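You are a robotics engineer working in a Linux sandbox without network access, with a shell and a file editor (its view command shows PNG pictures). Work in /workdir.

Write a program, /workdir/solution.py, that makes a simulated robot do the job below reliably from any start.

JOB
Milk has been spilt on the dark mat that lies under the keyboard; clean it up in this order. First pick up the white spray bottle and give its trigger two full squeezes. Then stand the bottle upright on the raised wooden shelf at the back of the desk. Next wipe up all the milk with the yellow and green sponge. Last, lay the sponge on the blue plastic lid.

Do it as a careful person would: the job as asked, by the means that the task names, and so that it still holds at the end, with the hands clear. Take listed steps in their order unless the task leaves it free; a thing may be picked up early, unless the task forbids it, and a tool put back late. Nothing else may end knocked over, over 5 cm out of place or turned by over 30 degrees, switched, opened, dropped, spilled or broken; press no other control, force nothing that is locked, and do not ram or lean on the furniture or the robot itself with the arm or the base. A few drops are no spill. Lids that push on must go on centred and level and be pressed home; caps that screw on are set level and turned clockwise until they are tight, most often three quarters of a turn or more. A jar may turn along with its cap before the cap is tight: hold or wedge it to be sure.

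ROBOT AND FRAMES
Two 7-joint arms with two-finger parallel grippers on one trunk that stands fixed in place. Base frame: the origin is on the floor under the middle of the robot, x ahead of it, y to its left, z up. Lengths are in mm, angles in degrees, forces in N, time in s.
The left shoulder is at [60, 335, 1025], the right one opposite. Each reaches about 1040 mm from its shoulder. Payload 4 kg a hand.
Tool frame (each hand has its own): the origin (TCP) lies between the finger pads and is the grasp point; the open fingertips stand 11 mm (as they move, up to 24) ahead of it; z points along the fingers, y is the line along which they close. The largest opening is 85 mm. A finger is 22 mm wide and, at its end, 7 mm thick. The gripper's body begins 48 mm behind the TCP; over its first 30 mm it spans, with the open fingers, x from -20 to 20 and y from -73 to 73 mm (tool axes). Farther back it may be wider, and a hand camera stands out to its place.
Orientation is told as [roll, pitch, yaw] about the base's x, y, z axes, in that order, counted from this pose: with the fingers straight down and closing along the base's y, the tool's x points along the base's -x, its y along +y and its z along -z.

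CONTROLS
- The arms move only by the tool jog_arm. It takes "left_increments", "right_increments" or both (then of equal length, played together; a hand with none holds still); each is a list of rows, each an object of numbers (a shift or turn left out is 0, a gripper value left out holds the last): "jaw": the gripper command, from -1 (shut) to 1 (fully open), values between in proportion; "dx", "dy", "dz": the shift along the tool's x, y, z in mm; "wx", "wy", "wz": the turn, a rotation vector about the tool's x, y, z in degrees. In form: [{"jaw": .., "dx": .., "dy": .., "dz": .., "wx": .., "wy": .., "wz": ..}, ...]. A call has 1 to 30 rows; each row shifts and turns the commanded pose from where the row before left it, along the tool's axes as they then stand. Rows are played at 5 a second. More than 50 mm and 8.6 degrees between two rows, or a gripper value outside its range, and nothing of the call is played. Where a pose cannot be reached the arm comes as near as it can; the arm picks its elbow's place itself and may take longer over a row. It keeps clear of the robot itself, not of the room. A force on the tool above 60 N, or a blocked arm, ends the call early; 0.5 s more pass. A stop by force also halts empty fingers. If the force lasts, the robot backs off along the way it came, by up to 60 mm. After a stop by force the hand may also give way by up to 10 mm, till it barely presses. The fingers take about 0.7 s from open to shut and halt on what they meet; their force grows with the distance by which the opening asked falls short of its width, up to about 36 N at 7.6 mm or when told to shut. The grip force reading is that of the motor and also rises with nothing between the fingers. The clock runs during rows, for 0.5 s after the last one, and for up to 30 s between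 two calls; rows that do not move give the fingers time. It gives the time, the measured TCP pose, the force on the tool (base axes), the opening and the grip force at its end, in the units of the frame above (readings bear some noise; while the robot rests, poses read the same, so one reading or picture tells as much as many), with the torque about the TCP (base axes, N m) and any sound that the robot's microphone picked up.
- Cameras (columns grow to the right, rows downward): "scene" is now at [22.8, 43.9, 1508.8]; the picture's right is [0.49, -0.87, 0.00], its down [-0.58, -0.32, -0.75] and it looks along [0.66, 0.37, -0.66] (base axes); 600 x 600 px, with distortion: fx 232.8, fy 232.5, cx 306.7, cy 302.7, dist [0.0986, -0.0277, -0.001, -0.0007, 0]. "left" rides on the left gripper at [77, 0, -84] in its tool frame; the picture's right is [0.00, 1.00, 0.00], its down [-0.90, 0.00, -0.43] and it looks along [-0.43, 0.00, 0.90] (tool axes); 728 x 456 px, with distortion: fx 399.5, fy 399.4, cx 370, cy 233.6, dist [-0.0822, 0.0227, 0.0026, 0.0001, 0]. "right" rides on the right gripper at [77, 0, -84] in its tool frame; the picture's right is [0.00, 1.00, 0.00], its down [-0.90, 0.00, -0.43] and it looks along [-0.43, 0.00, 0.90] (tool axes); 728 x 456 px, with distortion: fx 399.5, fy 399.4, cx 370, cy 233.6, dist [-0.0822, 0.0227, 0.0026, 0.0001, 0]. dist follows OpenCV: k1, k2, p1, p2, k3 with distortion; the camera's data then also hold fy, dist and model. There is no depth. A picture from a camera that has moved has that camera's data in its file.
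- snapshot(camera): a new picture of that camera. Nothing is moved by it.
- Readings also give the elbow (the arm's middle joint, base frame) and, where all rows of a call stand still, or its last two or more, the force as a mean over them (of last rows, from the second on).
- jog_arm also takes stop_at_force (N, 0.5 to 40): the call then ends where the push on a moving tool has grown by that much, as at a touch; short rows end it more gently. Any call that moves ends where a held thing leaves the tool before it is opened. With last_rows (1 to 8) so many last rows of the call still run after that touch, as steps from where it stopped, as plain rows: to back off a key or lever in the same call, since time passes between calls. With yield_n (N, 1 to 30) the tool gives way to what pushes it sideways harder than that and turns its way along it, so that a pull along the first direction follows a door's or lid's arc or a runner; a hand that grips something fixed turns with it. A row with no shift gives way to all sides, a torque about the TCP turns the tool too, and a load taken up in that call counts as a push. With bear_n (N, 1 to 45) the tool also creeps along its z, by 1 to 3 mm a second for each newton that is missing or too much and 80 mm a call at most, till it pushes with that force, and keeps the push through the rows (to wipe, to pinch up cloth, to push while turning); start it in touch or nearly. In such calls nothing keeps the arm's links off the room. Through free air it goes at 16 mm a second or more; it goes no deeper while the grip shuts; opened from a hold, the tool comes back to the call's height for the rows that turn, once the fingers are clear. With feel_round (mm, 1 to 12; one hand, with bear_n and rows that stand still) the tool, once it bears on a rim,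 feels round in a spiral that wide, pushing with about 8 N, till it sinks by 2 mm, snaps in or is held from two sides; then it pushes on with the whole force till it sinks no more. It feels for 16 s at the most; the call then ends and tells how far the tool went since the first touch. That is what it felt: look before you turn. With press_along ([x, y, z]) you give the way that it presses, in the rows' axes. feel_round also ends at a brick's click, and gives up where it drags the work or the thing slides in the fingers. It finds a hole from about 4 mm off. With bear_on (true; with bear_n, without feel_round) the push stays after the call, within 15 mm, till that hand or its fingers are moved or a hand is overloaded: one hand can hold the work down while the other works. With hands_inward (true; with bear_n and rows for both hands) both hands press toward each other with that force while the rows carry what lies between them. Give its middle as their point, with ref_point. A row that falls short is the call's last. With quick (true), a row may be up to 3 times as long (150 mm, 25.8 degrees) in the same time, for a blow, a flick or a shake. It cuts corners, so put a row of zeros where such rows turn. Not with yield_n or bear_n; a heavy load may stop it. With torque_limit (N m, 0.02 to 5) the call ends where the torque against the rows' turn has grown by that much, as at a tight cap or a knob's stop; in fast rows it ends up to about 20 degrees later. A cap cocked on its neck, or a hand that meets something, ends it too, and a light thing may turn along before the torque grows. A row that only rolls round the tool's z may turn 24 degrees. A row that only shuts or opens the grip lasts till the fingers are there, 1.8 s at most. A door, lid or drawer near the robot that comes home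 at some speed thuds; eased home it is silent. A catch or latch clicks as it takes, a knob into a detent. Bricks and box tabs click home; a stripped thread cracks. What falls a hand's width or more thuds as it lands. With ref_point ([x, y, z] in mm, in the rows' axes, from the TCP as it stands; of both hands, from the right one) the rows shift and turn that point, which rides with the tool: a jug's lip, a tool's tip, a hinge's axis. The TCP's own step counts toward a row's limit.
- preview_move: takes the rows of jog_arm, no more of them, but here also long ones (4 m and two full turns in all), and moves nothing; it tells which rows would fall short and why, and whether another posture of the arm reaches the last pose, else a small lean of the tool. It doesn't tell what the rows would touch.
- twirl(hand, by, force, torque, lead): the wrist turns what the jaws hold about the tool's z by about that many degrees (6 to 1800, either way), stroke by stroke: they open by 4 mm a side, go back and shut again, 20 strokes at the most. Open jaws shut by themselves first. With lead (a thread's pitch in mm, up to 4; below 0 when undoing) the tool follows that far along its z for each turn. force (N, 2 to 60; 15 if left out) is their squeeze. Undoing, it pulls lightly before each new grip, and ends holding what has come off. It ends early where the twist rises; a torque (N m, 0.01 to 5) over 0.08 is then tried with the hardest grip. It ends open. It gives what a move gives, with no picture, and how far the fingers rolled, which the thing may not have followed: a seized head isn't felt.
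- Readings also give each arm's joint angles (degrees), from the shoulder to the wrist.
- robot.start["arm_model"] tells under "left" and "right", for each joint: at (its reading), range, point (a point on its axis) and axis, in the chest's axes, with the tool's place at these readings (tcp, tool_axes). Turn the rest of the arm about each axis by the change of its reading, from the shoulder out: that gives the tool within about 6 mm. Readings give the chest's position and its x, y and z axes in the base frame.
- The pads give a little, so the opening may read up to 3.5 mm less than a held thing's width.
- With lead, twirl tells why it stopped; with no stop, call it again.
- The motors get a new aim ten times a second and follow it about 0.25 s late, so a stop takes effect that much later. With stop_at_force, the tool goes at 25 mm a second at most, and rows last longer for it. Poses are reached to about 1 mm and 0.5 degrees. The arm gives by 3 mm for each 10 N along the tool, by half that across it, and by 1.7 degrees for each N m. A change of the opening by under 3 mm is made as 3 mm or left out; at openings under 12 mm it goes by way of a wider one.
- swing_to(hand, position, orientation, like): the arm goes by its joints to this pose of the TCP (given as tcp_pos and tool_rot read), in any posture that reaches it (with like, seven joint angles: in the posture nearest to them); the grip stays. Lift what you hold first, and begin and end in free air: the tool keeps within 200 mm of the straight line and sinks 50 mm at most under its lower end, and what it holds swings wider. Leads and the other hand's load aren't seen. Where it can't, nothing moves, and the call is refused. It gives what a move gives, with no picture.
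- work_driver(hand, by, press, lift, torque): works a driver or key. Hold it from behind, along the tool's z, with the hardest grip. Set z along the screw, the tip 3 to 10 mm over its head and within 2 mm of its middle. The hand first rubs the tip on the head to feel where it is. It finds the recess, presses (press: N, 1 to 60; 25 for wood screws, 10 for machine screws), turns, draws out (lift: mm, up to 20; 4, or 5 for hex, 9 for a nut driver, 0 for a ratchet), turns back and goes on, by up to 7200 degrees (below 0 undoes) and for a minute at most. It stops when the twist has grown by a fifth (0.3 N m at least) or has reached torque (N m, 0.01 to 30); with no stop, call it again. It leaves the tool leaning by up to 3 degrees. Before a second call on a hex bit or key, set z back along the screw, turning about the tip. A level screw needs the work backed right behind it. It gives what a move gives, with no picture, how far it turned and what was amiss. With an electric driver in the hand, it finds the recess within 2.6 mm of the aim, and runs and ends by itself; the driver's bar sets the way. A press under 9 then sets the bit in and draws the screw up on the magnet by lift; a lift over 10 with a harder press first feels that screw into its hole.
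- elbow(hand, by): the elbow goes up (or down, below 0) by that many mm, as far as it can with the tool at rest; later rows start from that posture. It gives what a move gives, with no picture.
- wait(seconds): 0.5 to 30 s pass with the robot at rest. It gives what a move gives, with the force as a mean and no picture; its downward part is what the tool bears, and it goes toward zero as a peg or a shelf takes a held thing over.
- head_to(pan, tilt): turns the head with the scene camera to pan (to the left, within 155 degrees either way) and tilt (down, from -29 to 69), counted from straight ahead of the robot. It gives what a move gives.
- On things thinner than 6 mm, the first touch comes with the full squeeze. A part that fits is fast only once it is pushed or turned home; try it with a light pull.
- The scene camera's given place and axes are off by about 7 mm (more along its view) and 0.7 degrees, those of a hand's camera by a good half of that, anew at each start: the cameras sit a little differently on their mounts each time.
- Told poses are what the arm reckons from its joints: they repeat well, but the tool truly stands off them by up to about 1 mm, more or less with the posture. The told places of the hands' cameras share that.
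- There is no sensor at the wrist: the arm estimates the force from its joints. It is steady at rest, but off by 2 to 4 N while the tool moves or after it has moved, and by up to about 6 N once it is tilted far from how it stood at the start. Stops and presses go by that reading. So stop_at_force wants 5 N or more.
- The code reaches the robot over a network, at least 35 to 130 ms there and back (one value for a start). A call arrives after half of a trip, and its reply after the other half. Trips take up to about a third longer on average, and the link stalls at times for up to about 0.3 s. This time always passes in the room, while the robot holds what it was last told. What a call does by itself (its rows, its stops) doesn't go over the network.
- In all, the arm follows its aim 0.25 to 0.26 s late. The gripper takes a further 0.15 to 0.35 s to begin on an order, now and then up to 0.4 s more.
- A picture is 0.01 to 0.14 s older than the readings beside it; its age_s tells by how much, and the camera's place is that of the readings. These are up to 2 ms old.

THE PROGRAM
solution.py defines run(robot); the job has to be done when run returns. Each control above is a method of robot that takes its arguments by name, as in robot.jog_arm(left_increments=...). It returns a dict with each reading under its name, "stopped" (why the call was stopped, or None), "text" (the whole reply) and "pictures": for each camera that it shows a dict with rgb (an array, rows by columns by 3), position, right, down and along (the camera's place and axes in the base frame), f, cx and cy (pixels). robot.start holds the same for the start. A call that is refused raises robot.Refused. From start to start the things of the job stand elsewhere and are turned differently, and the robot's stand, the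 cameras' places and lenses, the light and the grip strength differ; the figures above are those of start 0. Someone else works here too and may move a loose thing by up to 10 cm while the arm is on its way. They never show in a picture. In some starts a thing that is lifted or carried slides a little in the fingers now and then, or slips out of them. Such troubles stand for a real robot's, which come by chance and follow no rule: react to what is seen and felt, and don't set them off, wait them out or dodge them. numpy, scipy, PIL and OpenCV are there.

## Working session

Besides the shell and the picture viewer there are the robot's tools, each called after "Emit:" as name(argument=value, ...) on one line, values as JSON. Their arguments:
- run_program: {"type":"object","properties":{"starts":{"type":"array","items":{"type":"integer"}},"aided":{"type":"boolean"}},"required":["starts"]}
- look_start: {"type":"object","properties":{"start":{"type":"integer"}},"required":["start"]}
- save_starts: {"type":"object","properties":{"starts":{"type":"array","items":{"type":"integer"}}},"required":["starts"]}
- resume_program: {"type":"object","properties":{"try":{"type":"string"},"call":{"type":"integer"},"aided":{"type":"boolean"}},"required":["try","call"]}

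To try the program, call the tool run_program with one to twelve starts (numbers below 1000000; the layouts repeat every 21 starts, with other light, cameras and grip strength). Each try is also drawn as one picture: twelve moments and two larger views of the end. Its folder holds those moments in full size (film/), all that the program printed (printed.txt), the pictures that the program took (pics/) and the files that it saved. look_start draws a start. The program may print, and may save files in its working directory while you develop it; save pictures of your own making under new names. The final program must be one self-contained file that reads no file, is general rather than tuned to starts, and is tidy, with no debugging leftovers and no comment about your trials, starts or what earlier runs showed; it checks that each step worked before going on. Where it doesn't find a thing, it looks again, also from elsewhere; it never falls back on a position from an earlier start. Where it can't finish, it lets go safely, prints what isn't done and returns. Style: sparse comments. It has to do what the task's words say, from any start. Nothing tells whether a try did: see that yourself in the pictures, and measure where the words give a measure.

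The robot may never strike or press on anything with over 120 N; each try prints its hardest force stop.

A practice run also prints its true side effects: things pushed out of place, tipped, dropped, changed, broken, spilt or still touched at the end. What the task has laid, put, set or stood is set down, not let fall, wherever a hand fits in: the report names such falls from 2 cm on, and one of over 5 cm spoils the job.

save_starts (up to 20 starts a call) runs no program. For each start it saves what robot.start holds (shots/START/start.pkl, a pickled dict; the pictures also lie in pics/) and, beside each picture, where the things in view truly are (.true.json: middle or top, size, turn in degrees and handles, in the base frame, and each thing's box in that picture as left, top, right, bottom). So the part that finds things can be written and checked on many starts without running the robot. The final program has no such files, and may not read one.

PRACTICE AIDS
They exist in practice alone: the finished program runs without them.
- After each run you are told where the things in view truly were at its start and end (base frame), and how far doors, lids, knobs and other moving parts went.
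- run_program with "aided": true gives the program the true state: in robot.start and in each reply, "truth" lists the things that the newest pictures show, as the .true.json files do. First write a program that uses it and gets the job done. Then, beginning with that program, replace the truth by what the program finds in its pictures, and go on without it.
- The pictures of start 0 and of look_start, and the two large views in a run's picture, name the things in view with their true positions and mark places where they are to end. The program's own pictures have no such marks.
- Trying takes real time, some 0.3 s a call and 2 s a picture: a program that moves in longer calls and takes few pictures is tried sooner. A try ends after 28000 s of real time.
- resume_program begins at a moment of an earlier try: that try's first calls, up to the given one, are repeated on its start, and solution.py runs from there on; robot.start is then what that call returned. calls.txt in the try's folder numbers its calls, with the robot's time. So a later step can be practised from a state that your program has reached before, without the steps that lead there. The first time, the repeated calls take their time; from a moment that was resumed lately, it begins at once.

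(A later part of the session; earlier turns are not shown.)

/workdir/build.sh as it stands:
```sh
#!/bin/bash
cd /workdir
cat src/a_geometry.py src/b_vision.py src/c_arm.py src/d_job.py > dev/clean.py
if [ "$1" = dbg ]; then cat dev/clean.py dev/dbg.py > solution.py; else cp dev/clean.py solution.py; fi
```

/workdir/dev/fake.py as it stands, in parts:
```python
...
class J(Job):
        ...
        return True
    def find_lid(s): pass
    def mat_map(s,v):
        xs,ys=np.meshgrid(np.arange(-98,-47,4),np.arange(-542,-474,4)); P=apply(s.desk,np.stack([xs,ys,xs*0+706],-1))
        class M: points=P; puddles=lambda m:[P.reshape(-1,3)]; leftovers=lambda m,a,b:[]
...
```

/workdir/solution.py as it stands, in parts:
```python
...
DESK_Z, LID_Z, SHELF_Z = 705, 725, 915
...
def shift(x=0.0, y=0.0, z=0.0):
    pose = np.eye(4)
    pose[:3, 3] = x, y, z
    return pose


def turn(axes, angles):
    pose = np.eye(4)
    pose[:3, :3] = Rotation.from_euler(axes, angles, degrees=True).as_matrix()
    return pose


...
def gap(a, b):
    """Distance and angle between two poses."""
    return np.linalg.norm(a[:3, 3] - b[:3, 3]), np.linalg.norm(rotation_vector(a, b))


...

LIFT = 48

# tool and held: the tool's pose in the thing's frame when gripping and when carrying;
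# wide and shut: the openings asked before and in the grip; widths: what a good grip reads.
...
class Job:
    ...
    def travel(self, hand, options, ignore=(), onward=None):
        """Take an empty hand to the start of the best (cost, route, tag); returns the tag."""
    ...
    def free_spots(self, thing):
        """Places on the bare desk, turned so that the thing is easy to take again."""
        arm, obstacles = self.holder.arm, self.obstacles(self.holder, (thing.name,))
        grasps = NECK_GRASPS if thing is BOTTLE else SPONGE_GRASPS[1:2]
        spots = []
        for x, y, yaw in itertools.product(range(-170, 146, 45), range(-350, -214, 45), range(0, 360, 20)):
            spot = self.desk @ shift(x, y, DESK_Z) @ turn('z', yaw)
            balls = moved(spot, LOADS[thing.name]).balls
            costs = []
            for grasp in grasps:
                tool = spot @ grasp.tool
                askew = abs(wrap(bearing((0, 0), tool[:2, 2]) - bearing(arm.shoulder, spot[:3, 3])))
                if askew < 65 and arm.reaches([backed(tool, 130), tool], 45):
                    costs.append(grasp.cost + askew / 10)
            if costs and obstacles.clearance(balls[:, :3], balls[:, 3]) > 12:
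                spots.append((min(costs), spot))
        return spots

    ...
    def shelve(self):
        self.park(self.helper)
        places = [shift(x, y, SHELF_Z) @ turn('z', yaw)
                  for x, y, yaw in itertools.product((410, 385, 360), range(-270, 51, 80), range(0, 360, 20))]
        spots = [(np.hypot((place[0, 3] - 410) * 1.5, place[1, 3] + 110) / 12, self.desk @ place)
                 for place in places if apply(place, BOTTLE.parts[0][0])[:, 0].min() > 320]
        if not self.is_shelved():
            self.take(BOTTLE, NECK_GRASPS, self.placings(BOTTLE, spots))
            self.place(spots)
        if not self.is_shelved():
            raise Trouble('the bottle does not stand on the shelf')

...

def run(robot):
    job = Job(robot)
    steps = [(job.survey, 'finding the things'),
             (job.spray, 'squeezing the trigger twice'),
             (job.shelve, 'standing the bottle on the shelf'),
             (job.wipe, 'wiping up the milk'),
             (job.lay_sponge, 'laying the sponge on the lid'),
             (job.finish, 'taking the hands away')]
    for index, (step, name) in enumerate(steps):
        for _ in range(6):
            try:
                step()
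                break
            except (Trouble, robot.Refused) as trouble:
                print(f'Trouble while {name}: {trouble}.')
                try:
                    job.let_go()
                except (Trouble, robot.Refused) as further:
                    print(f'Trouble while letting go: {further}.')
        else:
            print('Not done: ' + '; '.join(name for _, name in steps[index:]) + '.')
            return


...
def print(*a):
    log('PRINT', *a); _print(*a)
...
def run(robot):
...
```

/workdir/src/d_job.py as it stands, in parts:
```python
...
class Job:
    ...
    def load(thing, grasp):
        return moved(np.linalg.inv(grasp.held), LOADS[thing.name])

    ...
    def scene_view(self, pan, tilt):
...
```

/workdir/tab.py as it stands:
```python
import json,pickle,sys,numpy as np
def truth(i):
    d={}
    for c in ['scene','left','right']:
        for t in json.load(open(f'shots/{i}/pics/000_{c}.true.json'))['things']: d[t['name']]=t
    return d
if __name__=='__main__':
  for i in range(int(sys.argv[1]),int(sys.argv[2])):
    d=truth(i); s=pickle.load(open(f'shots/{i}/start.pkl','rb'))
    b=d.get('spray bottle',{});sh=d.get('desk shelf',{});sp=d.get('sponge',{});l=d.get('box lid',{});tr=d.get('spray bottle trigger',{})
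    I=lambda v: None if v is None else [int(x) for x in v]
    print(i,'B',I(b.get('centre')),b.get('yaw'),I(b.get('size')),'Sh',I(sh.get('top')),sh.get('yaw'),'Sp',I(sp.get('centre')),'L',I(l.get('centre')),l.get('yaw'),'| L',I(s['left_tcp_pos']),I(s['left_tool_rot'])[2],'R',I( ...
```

```bash
cd /workdir; grep -A14 "^(6, 8)" dev/o.txt | cut -c1-200 | tail -13
```

```text
    try: st(); break
         ~~^^
  File "<string>", line 1312, in wipe
  File "<string>", line 998, in find_milk
  File "<string>", line 946, in views_of
  File "<string>", line 928, in scene_view
AttributeError: 'Fake' object has no attribute 'head_to'

(6, 9) 5s n88 B[ 178. -221.] S[-182. -240.] b(180,75) ST[10,-90,79 miss 0] >10,-260,100 bN(180,15) >410,-110,160 s(0,55) rub-2,-528,61 >-35,-35,100
(6, 10) 6s n87 B[ 209. -314.] S[-180. -300.] b(0,60) ST[10,-90,79 miss 0] >-35,-305,80 bN(-160,15) >410,-110,160 s(0,45) rub-127,-458,-119 >-70,-0,-60
(6, 11) 2s n67 B[ 173. -222.] S[-209. -227.] b(0,75) ST[10,-90,79 miss 0] >10,-260,100 bN(180,15) >410,-110,160 nopick nopick RETRY(the right hand has no way to take the sponge) Traceback (most recent
  File "/workdir/dev/fake.py", line 72, in one
    try: st(); break
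```

```bash
cd /workdir; python3 - <<'E'
from dev.ed import *
sub('dev/fake.py',"    def find_lid(s): pass\n","    def find_lid(s): pass\n    def scene_view(s,*a): return None\n")
E
python3 dev/fake.py "[(6,8),(6,11)]" | cut -c1-500
```

```text
(6, 8) 3s n95 B[ 212. -326.] S[-210. -218.] nopick bN(-140,15) >145,-350,80 b(180,50) ST[10,-90,79 miss 0] >10,-260,120 bN(160,15) >410,-110,180 nopick nopick RETRY(the right hand has no way to take the sponge) nopick nopick RETRY(the left hand has no way to take the sponge) JOGFAIL nopick nopick RETRY(the right hand has no way to take the sponge) nopick nopick RETRY(the left hand has no way to take the sponge) nopick nopick RETRY(the right hand has no way to take the sponge) nopick nopick TROUB
(6, 11) 3s n86 B[ 173. -222.] S[-209. -227.] b(0,75) ST[10,-90,79 miss 0] >10,-260,100 bN(180,15) >410,-110,160 nopick nopick RETRY(the right hand has no way to take the sponge) nopick nopick RETRY(the left hand has no way to take the sponge) JOGFAIL nopick nopick RETRY(the right hand has no way to take the sponge) nopick nopick RETRY(the left hand has no way to take the sponge) nopick nopick RETRY(the right hand has no way to take the sponge) nopick nopick TROUBLE wipe the left hand has no way 
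```

```bash
cd /workdir; ./build.sh; awk 'length>108 {print FILENAME":"FNR": "length": "$0}' src/*.py; python3 -m pyflakes solution.py 2>&1 | head; wc -l solution.py; python3 - <<'E'
import ast,re
s=open('/workdir/solution.py').read(); t=ast.parse(s)
names=[n.name for n in ast.walk(t) if isinstance(n,(ast.FunctionDef,ast.ClassDef))]+[x.id for n in t.body if isinstance(n,ast.Assign) for y in n.targets for x in ast.walk(y) if isinstance(x,ast.Name)]
print([n for n in names if len(re.findall(r'\b'+n+r'\b',s))<2])
E
grep -n "^# ---" -B3 solution.py | head -40
```

```text
src/d_job.py:162: 109:         return min(gap(hand.pose, route[0])[0] for _, route, _ in options) < 20 or self.travel(hand, options)
src/d_job.py:183: 111:         spots = [(cost + 50 * sum(np.linalg.norm((spot - other)[:3, 3]) < 100 for other in self.blocked), spot)
src/d_job.py:447: 110:         """Poses of the lifted bottle in which the second hand can work the trigger, as (cost, pose, side)."""
src/d_job.py:462: 117:                         cost = max(0.3 * abs(miss), 0.6 * abs(miss) - 9) + 20 * (height == LID_Z) - 0.5 * merit.max()
src/d_job.py:546: 110:                   for x, y, yaw in itertools.product((410, 385, 360), range(-270, 51, 80), range(0, 360, 20))]
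src/d_job.py:610: 116:                     for x, y, yaw in itertools.product(range(-105, 106, 35), range(-70, 71, 35), range(0, 360, 20))]
python3.13: No module named pyflakes
1389 solution.py
['run']
23-    """The arm cannot take its load there from the posture that it has."""
24-
25-
26:# ---------------------------------------------------------------- poses
--
99-    return poses
100-
101-
102:# ---------------------------------------------------------------- shapes
--
160-            (-350, -700), (-290, -610), (-250, -520), (-238, -434)]
161-
162-
163:# ---------------------------------------------------------------- vision
--
434-        return [self.points[patch] for patch in patches]
435-
436-
437:# ---------------------------------------------------------------- obstacles
--
507-        return (distances.min(-1) - radii).min(-1)
508-
509-
510:# ---------------------------------------------------------------- arms
--
727-        return True
728-
729-
730:# ---------------------------------------------------------------- the job
```

```bash
cd /workdir; python3 - <<'E'
from dev.ed import *
sub(D,'''        return min(gap(hand.pose, route[0])[0] for _, route, _ in options) < 20 or self.travel(hand, options)
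''','''        aside = any(gap(hand.pose, route[0])[0] < 20 for _, route, _ in options)
        return aside or self.travel(hand, options)
''')
sub(D,'''        spots = [(cost + 50 * sum(np.linalg.norm((spot - other)[:3, 3]) < 100 for other in self.blocked), spot)
                 for cost, spot in spots]
''','''        spots = [(cost + 50 * sum(gap(spot, other)[0] < 100 for other in self.blocked), spot)
                 for cost, spot in spots]
''')
sub(D,'''        """Poses of the lifted bottle in which the second hand can work the trigger, as (cost, pose, side)."""
''','''        """Where the second hand can work the lifted bottle's trigger, as (cost, pose, side).

        Poses that aim the nozzle at the milk come cheapest.
        """
''')
sub(D,'''                        cost = max(0.3 * abs(miss), 0.6 * abs(miss) - 9) + 20 * (height == LID_Z) - 0.5 * merit.max()
                        found.append((31 + cost, station, side))
''','''                        cost = 0.3 * (abs(miss) + max(0, abs(miss) - 30)) + 20 * (height == LID_Z)
                        found.append((cost + 0.5 * (62 - merit.max()), station, side))
''')
sub(D,'''        places = [shift(x, y, SHELF_Z) @ turn('z', yaw)
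                  for x, y, yaw in itertools.product((410, 385, 360), range(-270, 51, 80), range(0, 360, 20))]
''','''        places = [shift(x, y, SHELF_Z) @ turn('z', yaw)
                  for x, y, yaw in itertools.product((410, 385, 360), range(-270, 51, 80), YAWS)]
''')
sub(D,"range(-70, 71, 35), range(0, 360, 20))]","range(-70, 71, 35), YAWS)]")
sub(D,"range(-350, -214, 45), range(0, 360, 20)):","range(-350, -214, 45), YAWS):")
sub(D,'''LIFT = 48
''','''LIFT = 48
YAWS = range(0, 360, 20)
''')
sub(D,'''def run(robot):
    job = Job(robot)
''','''def run(robot):
    """Do the steps in their order; after trouble, free the hands and take the step up again."""
    job = Job(robot)
''')
E
./build.sh; awk 'length>108 {print FILENAME":"FNR": "length}' src/*.py; python3 dev/fake.py "[(i,0) for i in (0,3,5,6,13)]" | cut -c1-150; grep -n -i -E "log\(|open\(|truth|start [0-9]|debug|trial" solution.py
```

```text
(0, 0) 5s n80 b(0,60) ST[-50,-240,65 miss -20] >-80,-260,40 bN(-160,15) >360,-110,100 s(0,55) rub-134,-537,-79 >0,-35,20
(3, 0) 5s n89 b(0,50) ST[-50,-20,87 miss 0] >10,-215,20 bN(-140,15) >410,-110,80 s(180,55) rub-145,-517,-69 >0,-35,20
(5, 0) 4s n82 b(180,75) ST[10,-90,79 miss 0] >10,-260,100 bN(180,15) >385,-110,140 s(0,45) rub-127,-458,-119 >-70,-0,-60
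(6, 0) 4s n88 b(180,60) ST[-50,-20,87 miss 0] >55,-260,120 bN(160,15) >410,-110,160 s(0,45) rub-127,-458,-119 >-70,-0,-60
(13, 0) 3s n103 nopick bN(-120,15) >145,-305,80 b(180,60) ST[-50,-290,84 miss 0] >-80,-305,80 bN(160,15) >410,-110,140 s(180,70) rub-145,-519,-68 >-0,
274:                trial = move(pose, sign * size)
275:                value = score(trial)
277:                    pose, best = trial, value
375:    shade = np.log(view.rgb + 12.0).mean(2)
378:        trials = error + cuboid(steps, steps, steps)
379:        strip, beside = (view.sample(shade, apply(tool, np.array(points) - trials[:, None]))
382:        error = trials[sharpness.argmax()]
```

Emit:
run_program(starts=[2012,2013,2014,2015,2016,2017,2018,2019,2020,2021,2022,2023], aided=false)

```text
start 2012: the program ran to its end; ended at 227 s after 120 calls; force stops 0; side effects: none; picture: runs/018_start2012/film.png
truly, at the start (base frame, mm): spray bottle middle [767.0, 392.0, 840.0], turned 62.0 degrees; spray bottle trigger middle [750.0, 359.0, 930.0], turned to -0.0 degrees (shut 0.0, open 20.0); sponge middle [552.0, 148.0, 721.0]; box lid middle [474.0, 445.0, 717.0], turned 45.0 degrees
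truly, at the end (base frame, mm): spray bottle middle [840.0, 650.0, 1050.0], turned 145.0 degrees; spray bottle trigger middle [870.0, 629.0, 1140.0], turned to -0.0 degrees (shut 0.0, open 20.0); desk shelf top [849.0, 651.0, 915.0], turned -45.0 degrees; sponge middle [521.0, 394.0, 741.0]; box lid middle [474.0, 445.0, 717.0], turned 45.0 degrees
truly, parts that move: spray bottle trigger turns from 0 (shut) to 20 (open) degrees: -0 at the start, -0 to 20 on the way, -0 at the end; loudspeaker volume knob turns from 0 (shut) to 270 (open) degrees: 0 at the start, 0 to 0 on the way, 0 at the end; control key slides from 0 (shut) to 4 (open) mm: -0 at the start, -0 to -0 on the way, -0 at the end; shift key slides from 0 (shut) to 4 (open) mm: -0 at the start, -0 to -0 on the way, -0 at the end; caps lock key slides from 0 (shut) to 4 (open) mm: -0 at the start, -0 to -0 on the way, -0 at the end; function key slides from 0 (shut) to 4 (open) mm: -0 at the start, -0 to -0 on the way, -0 at the end; alt key slides from 0 (shut) to 4 (open) mm: -0 at the start, -0 to -0 on the way, -0 at the end; tab key slides from 0 (shut) to 4 (open) mm: -0 at the start, -0 to -0 on the way, -0 at the end

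start 2013: the program ran to its end; ended at 259 s after 134 calls; force stops 0; side effects: none; picture: runs/018_start2013/film.png
truly, at the start (base frame, mm): spray bottle middle [752.0, 343.0, 840.0], turned -27.0 degrees; spray bottle trigger middle [719.0, 360.0, 930.0], turned to -0.0 degrees (shut 0.0, open 20.0); sponge middle [588.0, 178.0, 721.0]; box lid middle [509.0, 481.0, 717.0], turned 45.0 degrees
truly, at the end (base frame, mm): spray bottle middle [844.0, 659.0, 1050.0], turned 124.0 degrees; spray bottle trigger middle [865.0, 628.0, 1140.0], turned to -0.0 degrees (shut 0.0, open 20.0); sponge middle [523.0, 443.0, 741.0]; box lid middle [509.0, 481.0, 717.0], turned 45.0 degrees
truly, parts that move: spray bottle trigger turns from 0 (shut) to 20 (open) degrees: -0 at the start, -0 to 20 on the way, -0 at the end; loudspeaker volume knob turns from 0 (shut) to 270 (open) degrees: 0 at the start, 0 to 0 on the way, 0 at the end; function key slides from 0 (shut) to 4 (open) mm: -0 at the start, -0 to -0 on the way, -0 at the end; alt key slides from 0 (shut) to 4 (open) mm: -0 at the start, -0 to -0 on the way, -0 at the end; letter x key slides from 0 (shut) to 4 (open) mm: -0 at the start, -0 to -0 on the way, -0 at the end; letter c key slides from 0 (shut) to 4 (open) mm: -0 at the start, -0 to -0 on the way, -0 at the end; escape key slides from 0 (shut) to 4 (open) mm: -0 at the start, -0 to -0 on the way, -0 at the end; space key slides from 0 (shut) to 4 (open) mm: -0 at the start, -0 to -0 on the way, -0 at the end
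Trouble while squeezing the trigger twice: the left arm did not get there: stopped in row 4 (left hand): the held thing left the tool; the commanded pose is now the measured one.

start 2014: the program ran to its end; ended at 223 s after 116 calls; force stops 0; side effects: none; picture: runs/018_start2014/film.png
truly, at the start (base frame, mm): spray bottle middle [530.0, 227.0, 840.0], turned 156.0 degrees; spray bottle trigger middle [563.0, 212.0, 930.0], turned to -0.0 degrees (shut 0.0, open 20.0); desk shelf top [848.0, 722.0, 915.0], turned -45.0 degrees; sponge middle [752.0, 331.0, 721.0]; box lid middle [474.0, 516.0, 717.0], turned 45.0 degrees
truly, at the end (base frame, mm): spray bottle middle [832.0, 730.0, 1050.0], turned -131.0 degrees; sponge middle [521.0, 465.0, 741.0]; box lid middle [474.0, 516.0, 717.0], turned 45.0 degrees
truly, parts that move: spray bottle trigger turns from 0 (shut) to 20 (open) degrees: -0 at the start, -0 to 20 on the way, -0 at the end; control key slides from 0 (shut) to 4 (open) mm: -0 at the start, -0 to -0 on the way, -0 at the end; function key slides from 0 (shut) to 4 (open) mm: -0 at the start, -0 to -0 on the way, -0 at the end; shift key slides from 0 (shut) to 4 (open) mm: -0 at the start, -0 to -0 on the way, -0 at the end; alt key slides from 0 (shut) to 4 (open) mm: -0 at the start, -0 to -0 on the way, -0 at the end; caps lock key slides from 0 (shut) to 4 (open) mm: -0 at the start, -0 to -0 on the way, -0 at the end; letter z key slides from 0 (shut) to 4 (open) mm: -0 at the start, -0 to -0 on the way, -0 at the end; loudspeaker volume knob turns from 0 (shut) to 270 (open) degrees: 0 at the start, 0 to 0 on the way, 0 at the end

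start 2015: the program ran to its end; ended at 258 s after 129 calls; force stops 0; side effects: none; picture: runs/018_start2015/film.png
truly, at the start (base frame, mm): spray bottle middle [341.0, -770.0, 840.0], turned 165.0 degrees; spray bottle trigger middle [376.0, -779.0, 930.0], turned to -0.0 degrees (shut 0.0, open 20.0); sponge middle [145.0, -552.0, 721.0]; box lid middle [481.0, -509.0, 717.0], turned -45.0 degrees
truly, at the end (base frame, mm): spray bottle middle [672.0, -873.0, 1050.0], turned 114.0 degrees; spray bottle trigger middle [687.0, -907.0, 1140.0], turned to -0.0 degrees (shut 0.0, open 20.0); sponge middle [453.0, -585.0, 742.0]; box lid middle [481.0, -509.0, 717.0], turned -45.0 degrees
truly, parts that move: spray bottle trigger turns from 0 (shut) to 20 (open) degrees: -0 at the start, -0 to 20 on the way, -0 at the end; loudspeaker volume knob turns from 0 (shut) to 270 (open) degrees: 0 at the start, 0 to 0 on the way, 0 at the end; control key slides from 0 (shut) to 4 (open) mm: -0 at the start, -0 to -0 on the way, -0 at the end; shift key slides from 0 (shut) to 4 (open) mm: -0 at the start, -0 to -0 on the way, -0 at the end; function key slides from 0 (shut) to 4 (open) mm: -0 at the start, -0 to -0 on the way, -0 at the end; caps lock key slides from 0 (shut) to 4 (open) mm: -0 at the start, -0 to -0 on the way, -0 at the end; tab key slides from 0 (shut) to 4 (open) mm: -0 at the start, -0 to -0 on the way, -0 at the end; alt key slides from 0 (shut) to 4 (open) mm: -0 at the start, -0 to -0 on the way, -0 at the end

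start 2016: the program ran to its end; ended at 231 s after 121 calls; force stops 0; side effects: none; picture: runs/018_start2016/film.png
truly, at the start (base frame, mm): spray bottle middle [806.0, 395.0, 840.0], turned 19.0 degrees; spray bottle trigger middle [772.0, 383.0, 930.0], turned to -0.0 degrees (shut 0.0, open 20.0); desk shelf top [884.0, 686.0, 915.0], turned -45.0 degrees; sponge middle [609.0, 79.0, 721.0]; box lid middle [509.0, 481.0, 717.0], turned 45.0 degrees
truly, at the end (base frame, mm): spray bottle middle [818.0, 681.0, 1050.0], turned 160.0 degrees; spray bottle trigger middle [852.0, 668.0, 1140.0], turned to -0.0 degrees (shut 0.0, open 20.0); sponge middle [531.0, 463.0, 741.0]; box lid middle [509.0, 481.0, 717.0], turned 45.0 degrees
truly, parts that move: spray bottle trigger turns from 0 (shut) to 20 (open) degrees: -0 at the start, -0 to 20 on the way, -0 at the end; loudspeaker volume knob turns from 0 (shut) to 270 (open) degrees: 0 at the start, 0 to 0 on the way, 0 at the end; control key slides from 0 (shut) to 4 (open) mm: -0 at the start, -0 to -0 on the way, -0 at the end; function key slides from 0 (shut) to 4 (open) mm: -0 at the start, -0 to -0 on the way, -0 at the end; shift key slides from 0 (shut) to 4 (open) mm: -0 at the start, -0 to -0 on the way, -0 at the end; alt key slides from 0 (shut) to 4 (open) mm: -0 at the start, -0 to -0 on the way, -0 at the end; caps lock key slides from 0 (shut) to 4 (open) mm: -0 at the start, -0 to -0 on the way, -0 at the end; letter z key slides from 0 (shut) to 4 (open) mm: -0 at the start, -0 to -0 on the way, -0 at the end

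start 2017: the program ran to its end; ended at 216 s after 112 calls; force stops 0; side effects: none; picture: runs/018_start2017/film.png
truly, at the start (base frame, mm): spray bottle middle [761.0, 370.0, 840.0], turned 156.0 degrees; spray bottle trigger middle [794.0, 355.0, 930.0], turned to -0.0 degrees (shut 0.0, open 20.0); sponge middle [623.0, 179.0, 721.0]; box lid middle [509.0, 481.0, 717.0], turned 45.0 degrees
truly, at the end (base frame, mm): spray bottle middle [843.0, 659.0, 1050.0], turned 167.0 degrees; spray bottle trigger middle [878.0, 651.0, 1140.0], turned to -0.0 degrees (shut 0.0, open 20.0); sponge middle [556.0, 432.0, 741.0]; box lid middle [509.0, 481.0, 717.0], turned 45.0 degrees
truly, parts that move: spray bottle trigger turns from 0 (shut) to 20 (open) degrees: -0 at the start, -0 to 20 on the way, -0 at the end; loudspeaker volume knob turns from 0 (shut) to 270 (open) degrees: 0 at the start, 0 to 0 on the way, 0 at the end; control key slides from 0 (shut) to 4 (open) mm: -0 at the start, -0 to -0 on the way, -0 at the end; shift key slides from 0 (shut) to 4 (open) mm: -0 at the start, -0 to -0 on the way, -0 at the end; function key slides from 0 (shut) to 4 (open) mm: -0 at the start, -0 to -0 on the way, -0 at the end; caps lock key slides from 0 (shut) to 4 (open) mm: -0 at the start, -0 to -0 on the way, -0 at the end; tab key slides from 0 (shut) to 4 (open) mm: -0 at the start, -0 to -0 on the way, -0 at the end; alt key slides from 0 (shut) to 4 (open) mm: -0 at the start, -0 to -0 on the way, -0 at the end

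start 2018: the program ran to its end; ended at 227 s after 117 calls; force stops 0; side effects: none; picture: runs/018_start2018/film.png
truly, at the start (base frame, mm): spray bottle middle [658.0, 218.0, 840.0], turned 97.0 degrees; spray bottle trigger middle [662.0, 182.0, 930.0], turned to -0.0 degrees (shut 0.0, open 20.0); sponge middle [537.0, 89.0, 721.0]; box lid middle [474.0, 445.0, 717.0], turned 45.0 degrees
truly, at the end (base frame, mm): spray bottle middle [848.0, 650.0, 1050.0], turned 165.0 degrees; spray bottle trigger middle [883.0, 641.0, 1140.0], turned to -0.0 degrees (shut 0.0, open 20.0); desk shelf top [849.0, 651.0, 915.0], turned -45.0 degrees; sponge middle [524.0, 394.0, 741.0]; box lid middle [474.0, 445.0, 717.0], turned 45.0 degrees
truly, parts that move: spray bottle trigger turns from 0 (shut) to 20 (open) degrees: -0 at the start, -0 to 20 on the way, -0 at the end; loudspeaker volume knob turns from 0 (shut) to 270 (open) degrees: 0 at the start, 0 to 0 on the way, 0 at the end; control key slides from 0 (shut) to 4 (open) mm: -0 at the start, -0 to -0 on the way, -0 at the end; shift key slides from 0 (shut) to 4 (open) mm: -0 at the start, -0 to -0 on the way, -0 at the end; function key slides from 0 (shut) to 4 (open) mm: -0 at the start, -0 to -0 on the way, -0 at the end; caps lock key slides from 0 (shut) to 4 (open) mm: -0 at the start, -0 to -0 on the way, -0 at the end; tab key slides from 0 (shut) to 4 (open) mm: -0 at the start, -0 to -0 on the way, -0 at the end; escape key slides from 0 (shut) to 4 (open) mm: -0 at the start, -0 to -0 on the way, -0 at the end

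start 2019: the program ran to its end; ended at 876 s after 528 calls; force stops 0; side effects: spray tipped; spray on the floor; spray was dropped, not set down; sponge was laid on the spill, not wiped over it; picture: runs/018_start2019/film.png
truly, at the start (base frame, mm): spray bottle middle [839.0, 370.0, 840.0], turned 44.0 degrees; spray bottle trigger middle [812.0, 345.0, 930.0], turned to -0.0 degrees (shut 0.0, open 20.0); desk shelf top [884.0, 616.0, 915.0], turned -45.0 degrees; sponge middle [618.0, 115.0, 721.0]; box lid middle [509.0, 410.0, 717.0], turned 45.0 degrees
truly, at the end (base frame, mm): spray bottle middle [-349.0, 1088.0, 27.0], turned -156.0 degrees; spray bottle trigger middle [-352.0, 1186.0, 25.0], turned to -0.0 degrees (shut 0.0, open 20.0); desk shelf top [884.0, 616.0, 915.0], turned -45.0 degrees; sponge middle [618.0, 115.0, 721.0]; box lid middle [509.0, 410.0, 717.0], turned 45.0 degrees
truly, parts that move: spray bottle trigger turns from 0 (shut) to 20 (open) degrees: -0 at the start, -0 to 20 on the way, -0 at the end; loudspeaker volume knob turns from 0 (shut) to 270 (open) degrees: 0 at the start, 0 to 0 on the way, 0 at the end
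Trouble while standing the bottle on the shelf: the bottle is not in the hand.
Trouble while standing the bottle on the shelf: the bottle is not seen standing anywhere.
Trouble while standing the bottle on the shelf: the bottle is not seen standing anywhere.
Trouble while standing the bottle on the shelf: the bottle is not seen standing anywhere.
Trouble while standing the bottle on the shelf: the bottle is not seen standing anywhere.
Trouble while standing the bottle on the shelf: the bottle is not seen standing anywhere.
Not done: standing the bottle on the shelf; wiping up the milk; laying the sponge on the lid; taking the hands away.

start 2020: the program ran to its end; ended at 272 s after 144 calls; force stops 0; side effects: none; picture: runs/018_start2020/film.png
truly, at the start (base frame, mm): spray bottle middle [579.0, 220.0, 840.0], turned 132.0 degrees; spray bottle trigger middle [603.0, 193.0, 930.0], turned to -0.0 degrees (shut 0.0, open 20.0); desk shelf top [848.0, 651.0, 915.0], turned -45.0 degrees; sponge middle [749.0, 262.0, 721.0]; box lid middle [474.0, 446.0, 717.0], turned 45.0 degrees
truly, at the end (base frame, mm): spray bottle middle [826.0, 654.0, 1050.0], turned -163.0 degrees; sponge middle [498.0, 419.0, 741.0]; box lid middle [474.0, 446.0, 717.0], turned 45.0 degrees
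truly, parts that move: spray bottle trigger turns from 0 (shut) to 20 (open) degrees: -0 at the start, -0 to 20 on the way, -0 at the end; space key slides from 0 (shut) to 4 (open) mm: -0 at the start, -0 to -0 on the way, -0 at the end; alt key slides from 0 (shut) to 4 (open) mm: -0 at the start, -0 to -0 on the way, -0 at the end; function key slides from 0 (shut) to 4 (open) mm: -0 at the start, -0 to -0 on the way, -0 at the end; letter b key slides from 0 (shut) to 4 (open) mm: -0 at the start, -0 to -0 on the way, -0 at the end; second alt key slides from 0 (shut) to 4 (open) mm: -0 at the start, -0 to -0 on the way, -0 at the end; letter v key slides from 0 (shut) to 4 (open) mm: -0 at the start, -0 to -0 on the way, -0 at the end; letter n key slides from 0 (shut) to 4 (open) mm: -0 at the start, -0 to -0 on the way, -0 at the end
Trouble while wiping up the milk: the fingers missed the sponge.

start 2021: the program ran to its end; ended at 229 s after 120 calls; force stops 0; side effects: none; picture: runs/018_start2021/film.png
truly, at the start (base frame, mm): spray bottle middle [358.0, -789.0, 840.0], turned 99.0 degrees; sponge middle [226.0, -561.0, 721.0]; box lid middle [481.0, -509.0, 717.0], turned -45.0 degrees
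truly, at the end (base frame, mm): spray bottle middle [673.0, -864.0, 1050.0], turned 94.0 degrees; spray bottle trigger middle [676.0, -901.0, 1140.0], turned to -0.0 degrees (shut 0.0, open 20.0); sponge middle [430.0, -462.0, 741.0]; box lid middle [481.0, -509.0, 717.0], turned -45.0 degrees
truly, parts that move: spray bottle trigger turns from 0 (shut) to 20 (open) degrees: -0 at the start, -0 to 20 on the way, -0 at the end; loudspeaker volume knob turns from 0 (shut) to 270 (open) degrees: 0 at the start, 0 to 0 on the way, 0 at the end; control key slides from 0 (shut) to 4 (open) mm: -0 at the start, -0 to -0 on the way, -0 at the end; shift key slides from 0 (shut) to 4 (open) mm: -0 at the start, -0 to -0 on the way, -0 at the end; function key slides from 0 (shut) to 4 (open) mm: -0 at the start, -0 to -0 on the way, -0 at the end; caps lock key slides from 0 (shut) to 4 (open) mm: -0 at the start, -0 to -0 on the way, -0 at the end; tab key slides from 0 (shut) to 4 (open) mm: -0 at the start, -0 to -0 on the way, -0 at the end; letter z key slides from 0 (shut) to 4 (open) mm: -0 at the start, -0 to -0 on the way, -0 at the end

start 2022: the program ran to its end; ended at 243 s after 124 calls; force stops 0; side effects: none; picture: runs/018_start2022/film.png
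truly, at the start (base frame, mm): spray bottle middle [409.0, -844.0, 840.0], turned -163.0 degrees; spray bottle trigger middle [444.0, -833.0, 930.0], turned to -0.0 degrees (shut 0.0, open 20.0); desk shelf top [686.0, -884.0, 915.0], turned -135.0 degrees; sponge middle [187.0, -536.0, 721.0]; box lid middle [481.0, -509.0, 717.0], turned -45.0 degrees
truly, at the end (base frame, mm): spray bottle middle [684.0, -892.0, 1050.0], turned 93.0 degrees; spray bottle trigger middle [686.0, -928.0, 1140.0], turned to -0.0 degrees (shut 0.0, open 20.0); sponge middle [427.0, -464.0, 741.0]; box lid middle [481.0, -509.0, 717.0], turned -45.0 degrees
truly, parts that move: spray bottle trigger turns from 0 (shut) to 20 (open) degrees: -0 at the start, -0 to 20 on the way, -0 at the end; loudspeaker volume knob turns from 0 (shut) to 270 (open) degrees: 0 at the start, 0 to 0 on the way, 0 at the end; control key slides from 0 (shut) to 4 (open) mm: -0 at the start, -0 to -0 on the way, -0 at the end; shift key slides from 0 (shut) to 4 (open) mm: -0 at the start, -0 to -0 on the way, -0 at the end; caps lock key slides from 0 (shut) to 4 (open) mm: -0 at the start, -0 to -0 on the way, -0 at the end; function key slides from 0 (shut) to 4 (open) mm: -0 at the start, -0 to -0 on the way, -0 at the end; tab key slides from 0 (shut) to 4 (open) mm: -0 at the start, -0 to -0 on the way, -0 at the end; alt key slides from 0 (shut) to 4 (open) mm: -0 at the start, -0 to -0 on the way, -0 at the end

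start 2023: the program ran to its end; ended at 243 s after 125 calls; force stops 0; side effects: none; picture: runs/018_start2023/film.png
truly, at the start (base frame, mm): spray bottle middle [684.0, 253.0, 840.0], turned 43.0 degrees; spray bottle trigger middle [657.0, 228.0, 930.0], turned to -0.0 degrees (shut 0.0, open 20.0); sponge middle [579.0, 155.0, 721.0]; box lid middle [509.0, 481.0, 717.0], turned 45.0 degrees
truly, at the end (base frame, mm): spray bottle middle [841.0, 648.0, 1050.0], turned 124.0 degrees; spray bottle trigger middle [861.0, 617.0, 1140.0], turned to -0.0 degrees (shut 0.0, open 20.0); sponge middle [535.0, 452.0, 741.0]; box lid middle [509.0, 481.0, 717.0], turned 45.0 degrees
truly, parts that move: spray bottle trigger turns from 0 (shut) to 20 (open) degrees: -0 at the start, -0 to 20 on the way, -0 at the end; control key slides from 0 (shut) to 4 (open) mm: -0 at the start, -0 to -0 on the way, -0 at the end; loudspeaker volume knob turns from 0 (shut) to 270 (open) degrees: 0 at the start, 0 to 0 on the way, 0 at the end; shift key slides from 0 (shut) to 4 (open) mm: -0 at the start, -0 to -0 on the way, -0 at the end; function key slides from 0 (shut) to 4 (open) mm: -0 at the start, -0 to -0 on the way, -0 at the end; alt key slides from 0 (shut) to 4 (open) mm: -0 at the start, -0 to -0 on the way, -0 at the end; letter z key slides from 0 (shut) to 4 (open) mm: -0 at the start, -0 to -0 on the way, -0 at the end; caps lock key slides from 0 (shut) to 4 (open) mm: -0 at the start, -0 to -0 on the way, -0 at the end
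```

View /workdir/runs/018_start2019/film.png

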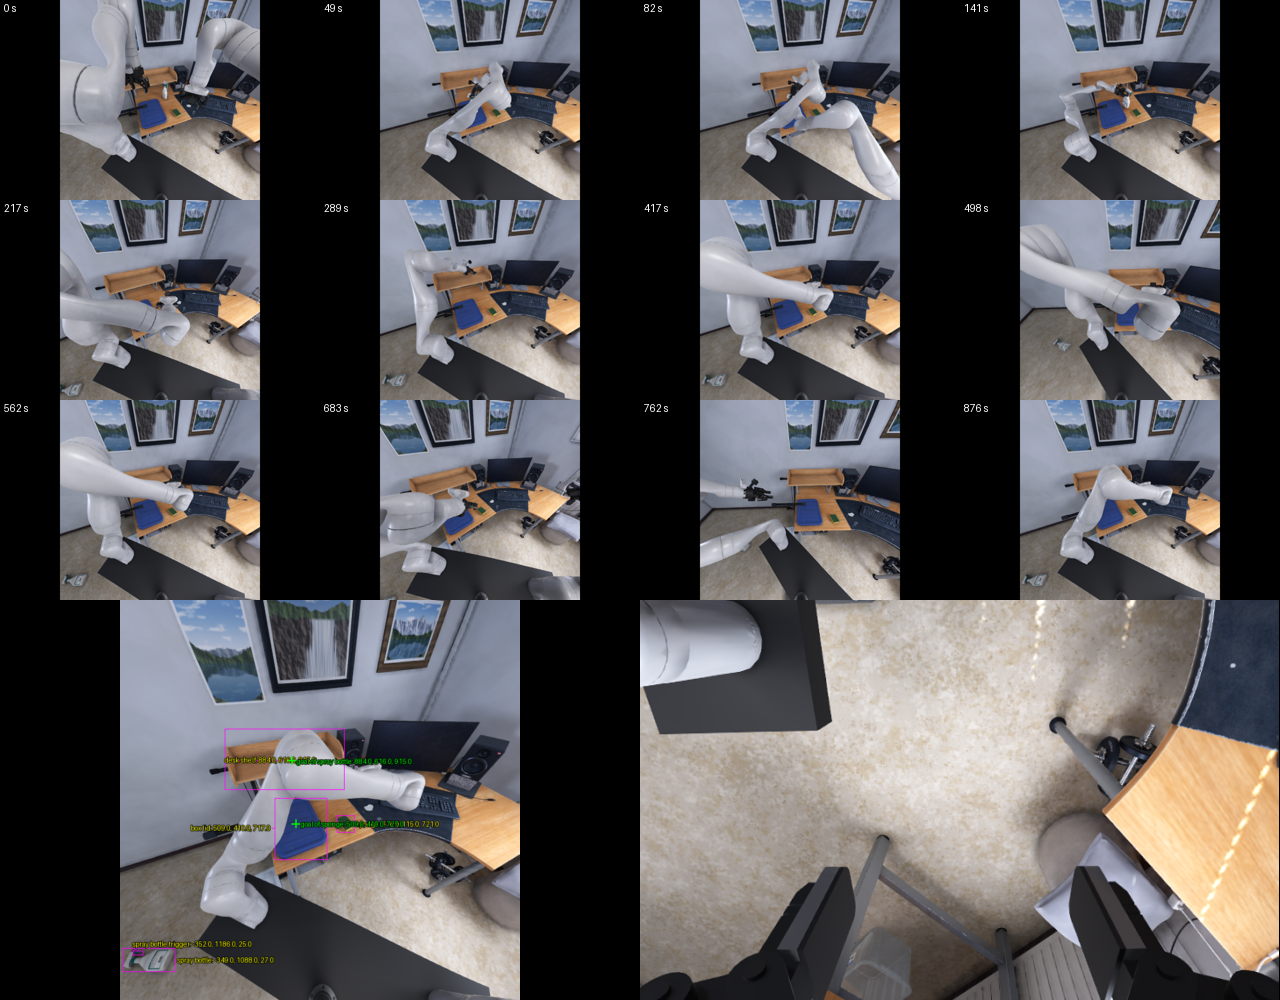

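```bash
cd /workdir; sed -n 50,92p runs/018_start2019/calls.txt | tr '\n' ';'; ls runs/018_start2019/pics | grep png | head -24 | tr '\n' ' '; ls runs/018_start2019/film
```

```text
50 97.0 s jog_arm;51 100.5 s jog_arm;52 101.3 s jog_arm;53 105.9 s jog_arm;54 107.2 s jog_arm;55 109.7 s jog_arm;56 111.5 s jog_arm;57 112.6 s wait;58 112.7 s snapshot;59 115.8 s swing_to;60 118.5 s swing_to;61 121.1 s swing_to;62 123.8 s swing_to;63 125.0 s jog_arm;64 127.3 s jog_arm;65 128.4 s wait;66 128.5 s snapshot;67 130.2 s jog_arm;68 131.3 s wait;69 131.4 s snapshot;70 132.7 s jog_arm;71 134.9 s jog_arm;72 137.1 s jog_arm;73 138.5 s jog_arm;74 140.7 s jog_arm;75 142.4 s jog_arm;76 143.5 s wait;77 143.6 s snapshot;78 145.2 s jog_arm;79 147.0 s jog_arm;80 148.1 s wait;81 148.2 s snapshot;82 151.3 s swing_to;83 154.2 s swing_to;84 157.1 s swing_to;85 159.9 s swing_to;86 161.1 s jog_arm;87 162.9 s jog_arm;88 164.0 s wait;89 164.1 s snapshot;90 165.3 s jog_arm;91 166.4 s wait;92 166.5 s snapshot;000_left.png 000_right.png 000_scene.png 014_left.png 019_left.png 023_left.png 041_right.png 045_right.png 064_right.png 076_left.png 086_left.png 089_left.png 099_left.png 104_left.png 113_left.png 117_left.png 126_left.png 129_scene.png 132_left.png 141_left.png 148_left.png 151_scene.png 159_left.png 167_left.png 00_0s.png
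01_49s.png
02_82s.png
03_141s.png
04_217s.png
05_289s.png
06_417s.png
07_498s.png
08_562s.png
09_683s.png
10_762s.png
11_876s.png
```

```bash
cd /workdir; P=runs/018_start2019; python3 - <<'E'
from PIL import Image
P='/workdir/runs/018_start2019/'
a=Image.open(P+'film/03_141s.png').convert('RGB'); print(a.size)
W=Image.new('RGB',(1456,760))
W.paste(a.crop((200,130,420,330)).resize((484,440),Image.LANCZOS),(0,0))
for k,n in enumerate(['086','089','099','104']):
    W.paste(Image.open(P+f'pics/{n}_left.png').convert('RGB').resize((484,303)),(486+(k%2)*486,(k//2)*305))
W.crop((0,0,1456,610)).save('/workdir/pics/m.png')
E
for n in 086 089 099; do python3 -c "
import json;c=json.load(open('$P/pics/${n}_left.json'));print(c['position'],c['along'])"; done
```

```text
(640, 400)
[611.2, 453.3, 1027.3] [0.1991, -0.7344, -0.6489]
[627.6, 382.7, 1009.8] [0.2147, -0.73, -0.6488]
[608.7, 450.4, 1073.0] [0.2124, -0.7344, -0.6446]
```

View /workdir/pics/m.png

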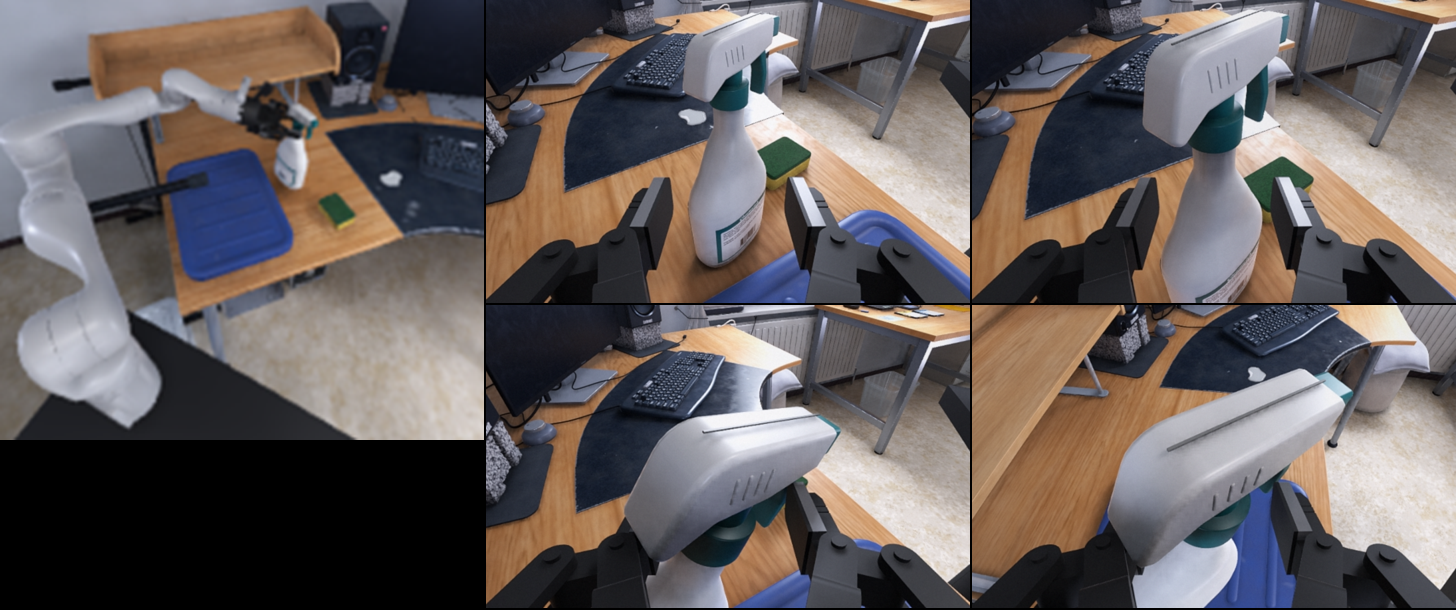

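```bash
cd /workdir; cat > solution.py <<'E'
def run(robot):
    def show(r):
        print({k: r[k] for k in ('time','left_tcp_pos','left_ft_force','left_ft_torque','left_grip_width','left_grip_force')}, r.get('stopped'))
        print([(t['name'], t['centre'], t.get('yaw'), t.get('tilt')) for t in r.get('truth') or [] if t['name']=='spray bottle'])
    show(robot.start)
    show(robot.wait(seconds=0.5))
    r = robot.snapshot(camera='left')
    print([(t['name'], t['centre'], t.get('yaw'), t.get('tilt')) for t in r.get('truth') or [] if t['name']=='spray bottle'])
    robot.head_to(pan=100, tilt=0)
E
```

```text
(no output)
```

Emit:
resume_program(try="018_start2019", call=73, aided=true)

```text
start 2019: the program ran to its end; ended at 142 s after 3 calls; force stops 0; side effects: spray is still touched; sponge was laid on the spill, not wiped over it; picture: runs/019_start2019/film.png
truly, at the start (base frame, mm): spray bottle middle [839.0, 370.0, 840.0], turned 44.0 degrees; spray bottle trigger middle [812.0, 345.0, 930.0], turned to -0.0 degrees (shut 0.0, open 20.0); desk shelf top [884.0, 616.0, 915.0], turned -45.0 degrees; sponge middle [618.0, 115.0, 721.0]; box lid middle [509.0, 410.0, 717.0], turned 45.0 degrees
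truly, at the end (base frame, mm): spray bottle middle [664.0, 267.0, 883.0], turned 65.0 degrees; spray bottle trigger middle [647.0, 229.0, 971.0], turned to -0.0 degrees (shut 0.0, open 20.0); sponge middle [618.0, 115.0, 721.0]
truly, parts that move: spray bottle trigger turns from 0 (shut) to 20 (open) degrees: -0 at the start, -0 to 20 on the way, -0 at the end
{'time': 138.5, 'left_tcp_pos': [662.8, 269.0, 945.5], 'left_ft_force': [0.6, -0.5, -3.8], 'left_ft_torque': [0.43, 0.42, -0.46], 'left_grip_width': 31.7, 'left_grip_force': 1.0} None
[('spray bottle', [663.0, 267.0, 883.0], 65.0, 2)]
{'time': 139.6, 'left_tcp_pos': [662.8, 268.8, 945.2], 'left_ft_force': [-0.6, -0.7, -4.6], 'left_ft_torque': [0.36, 0.28, -0.23], 'left_grip_width': 31.7, 'left_grip_force': 24.0} None
[('spray bottle', [664.0, 267.0, 883.0], 65.0, 3)]
[('spray bottle', [664.0, 267.0, 883.0], 65.0, 3)]
```

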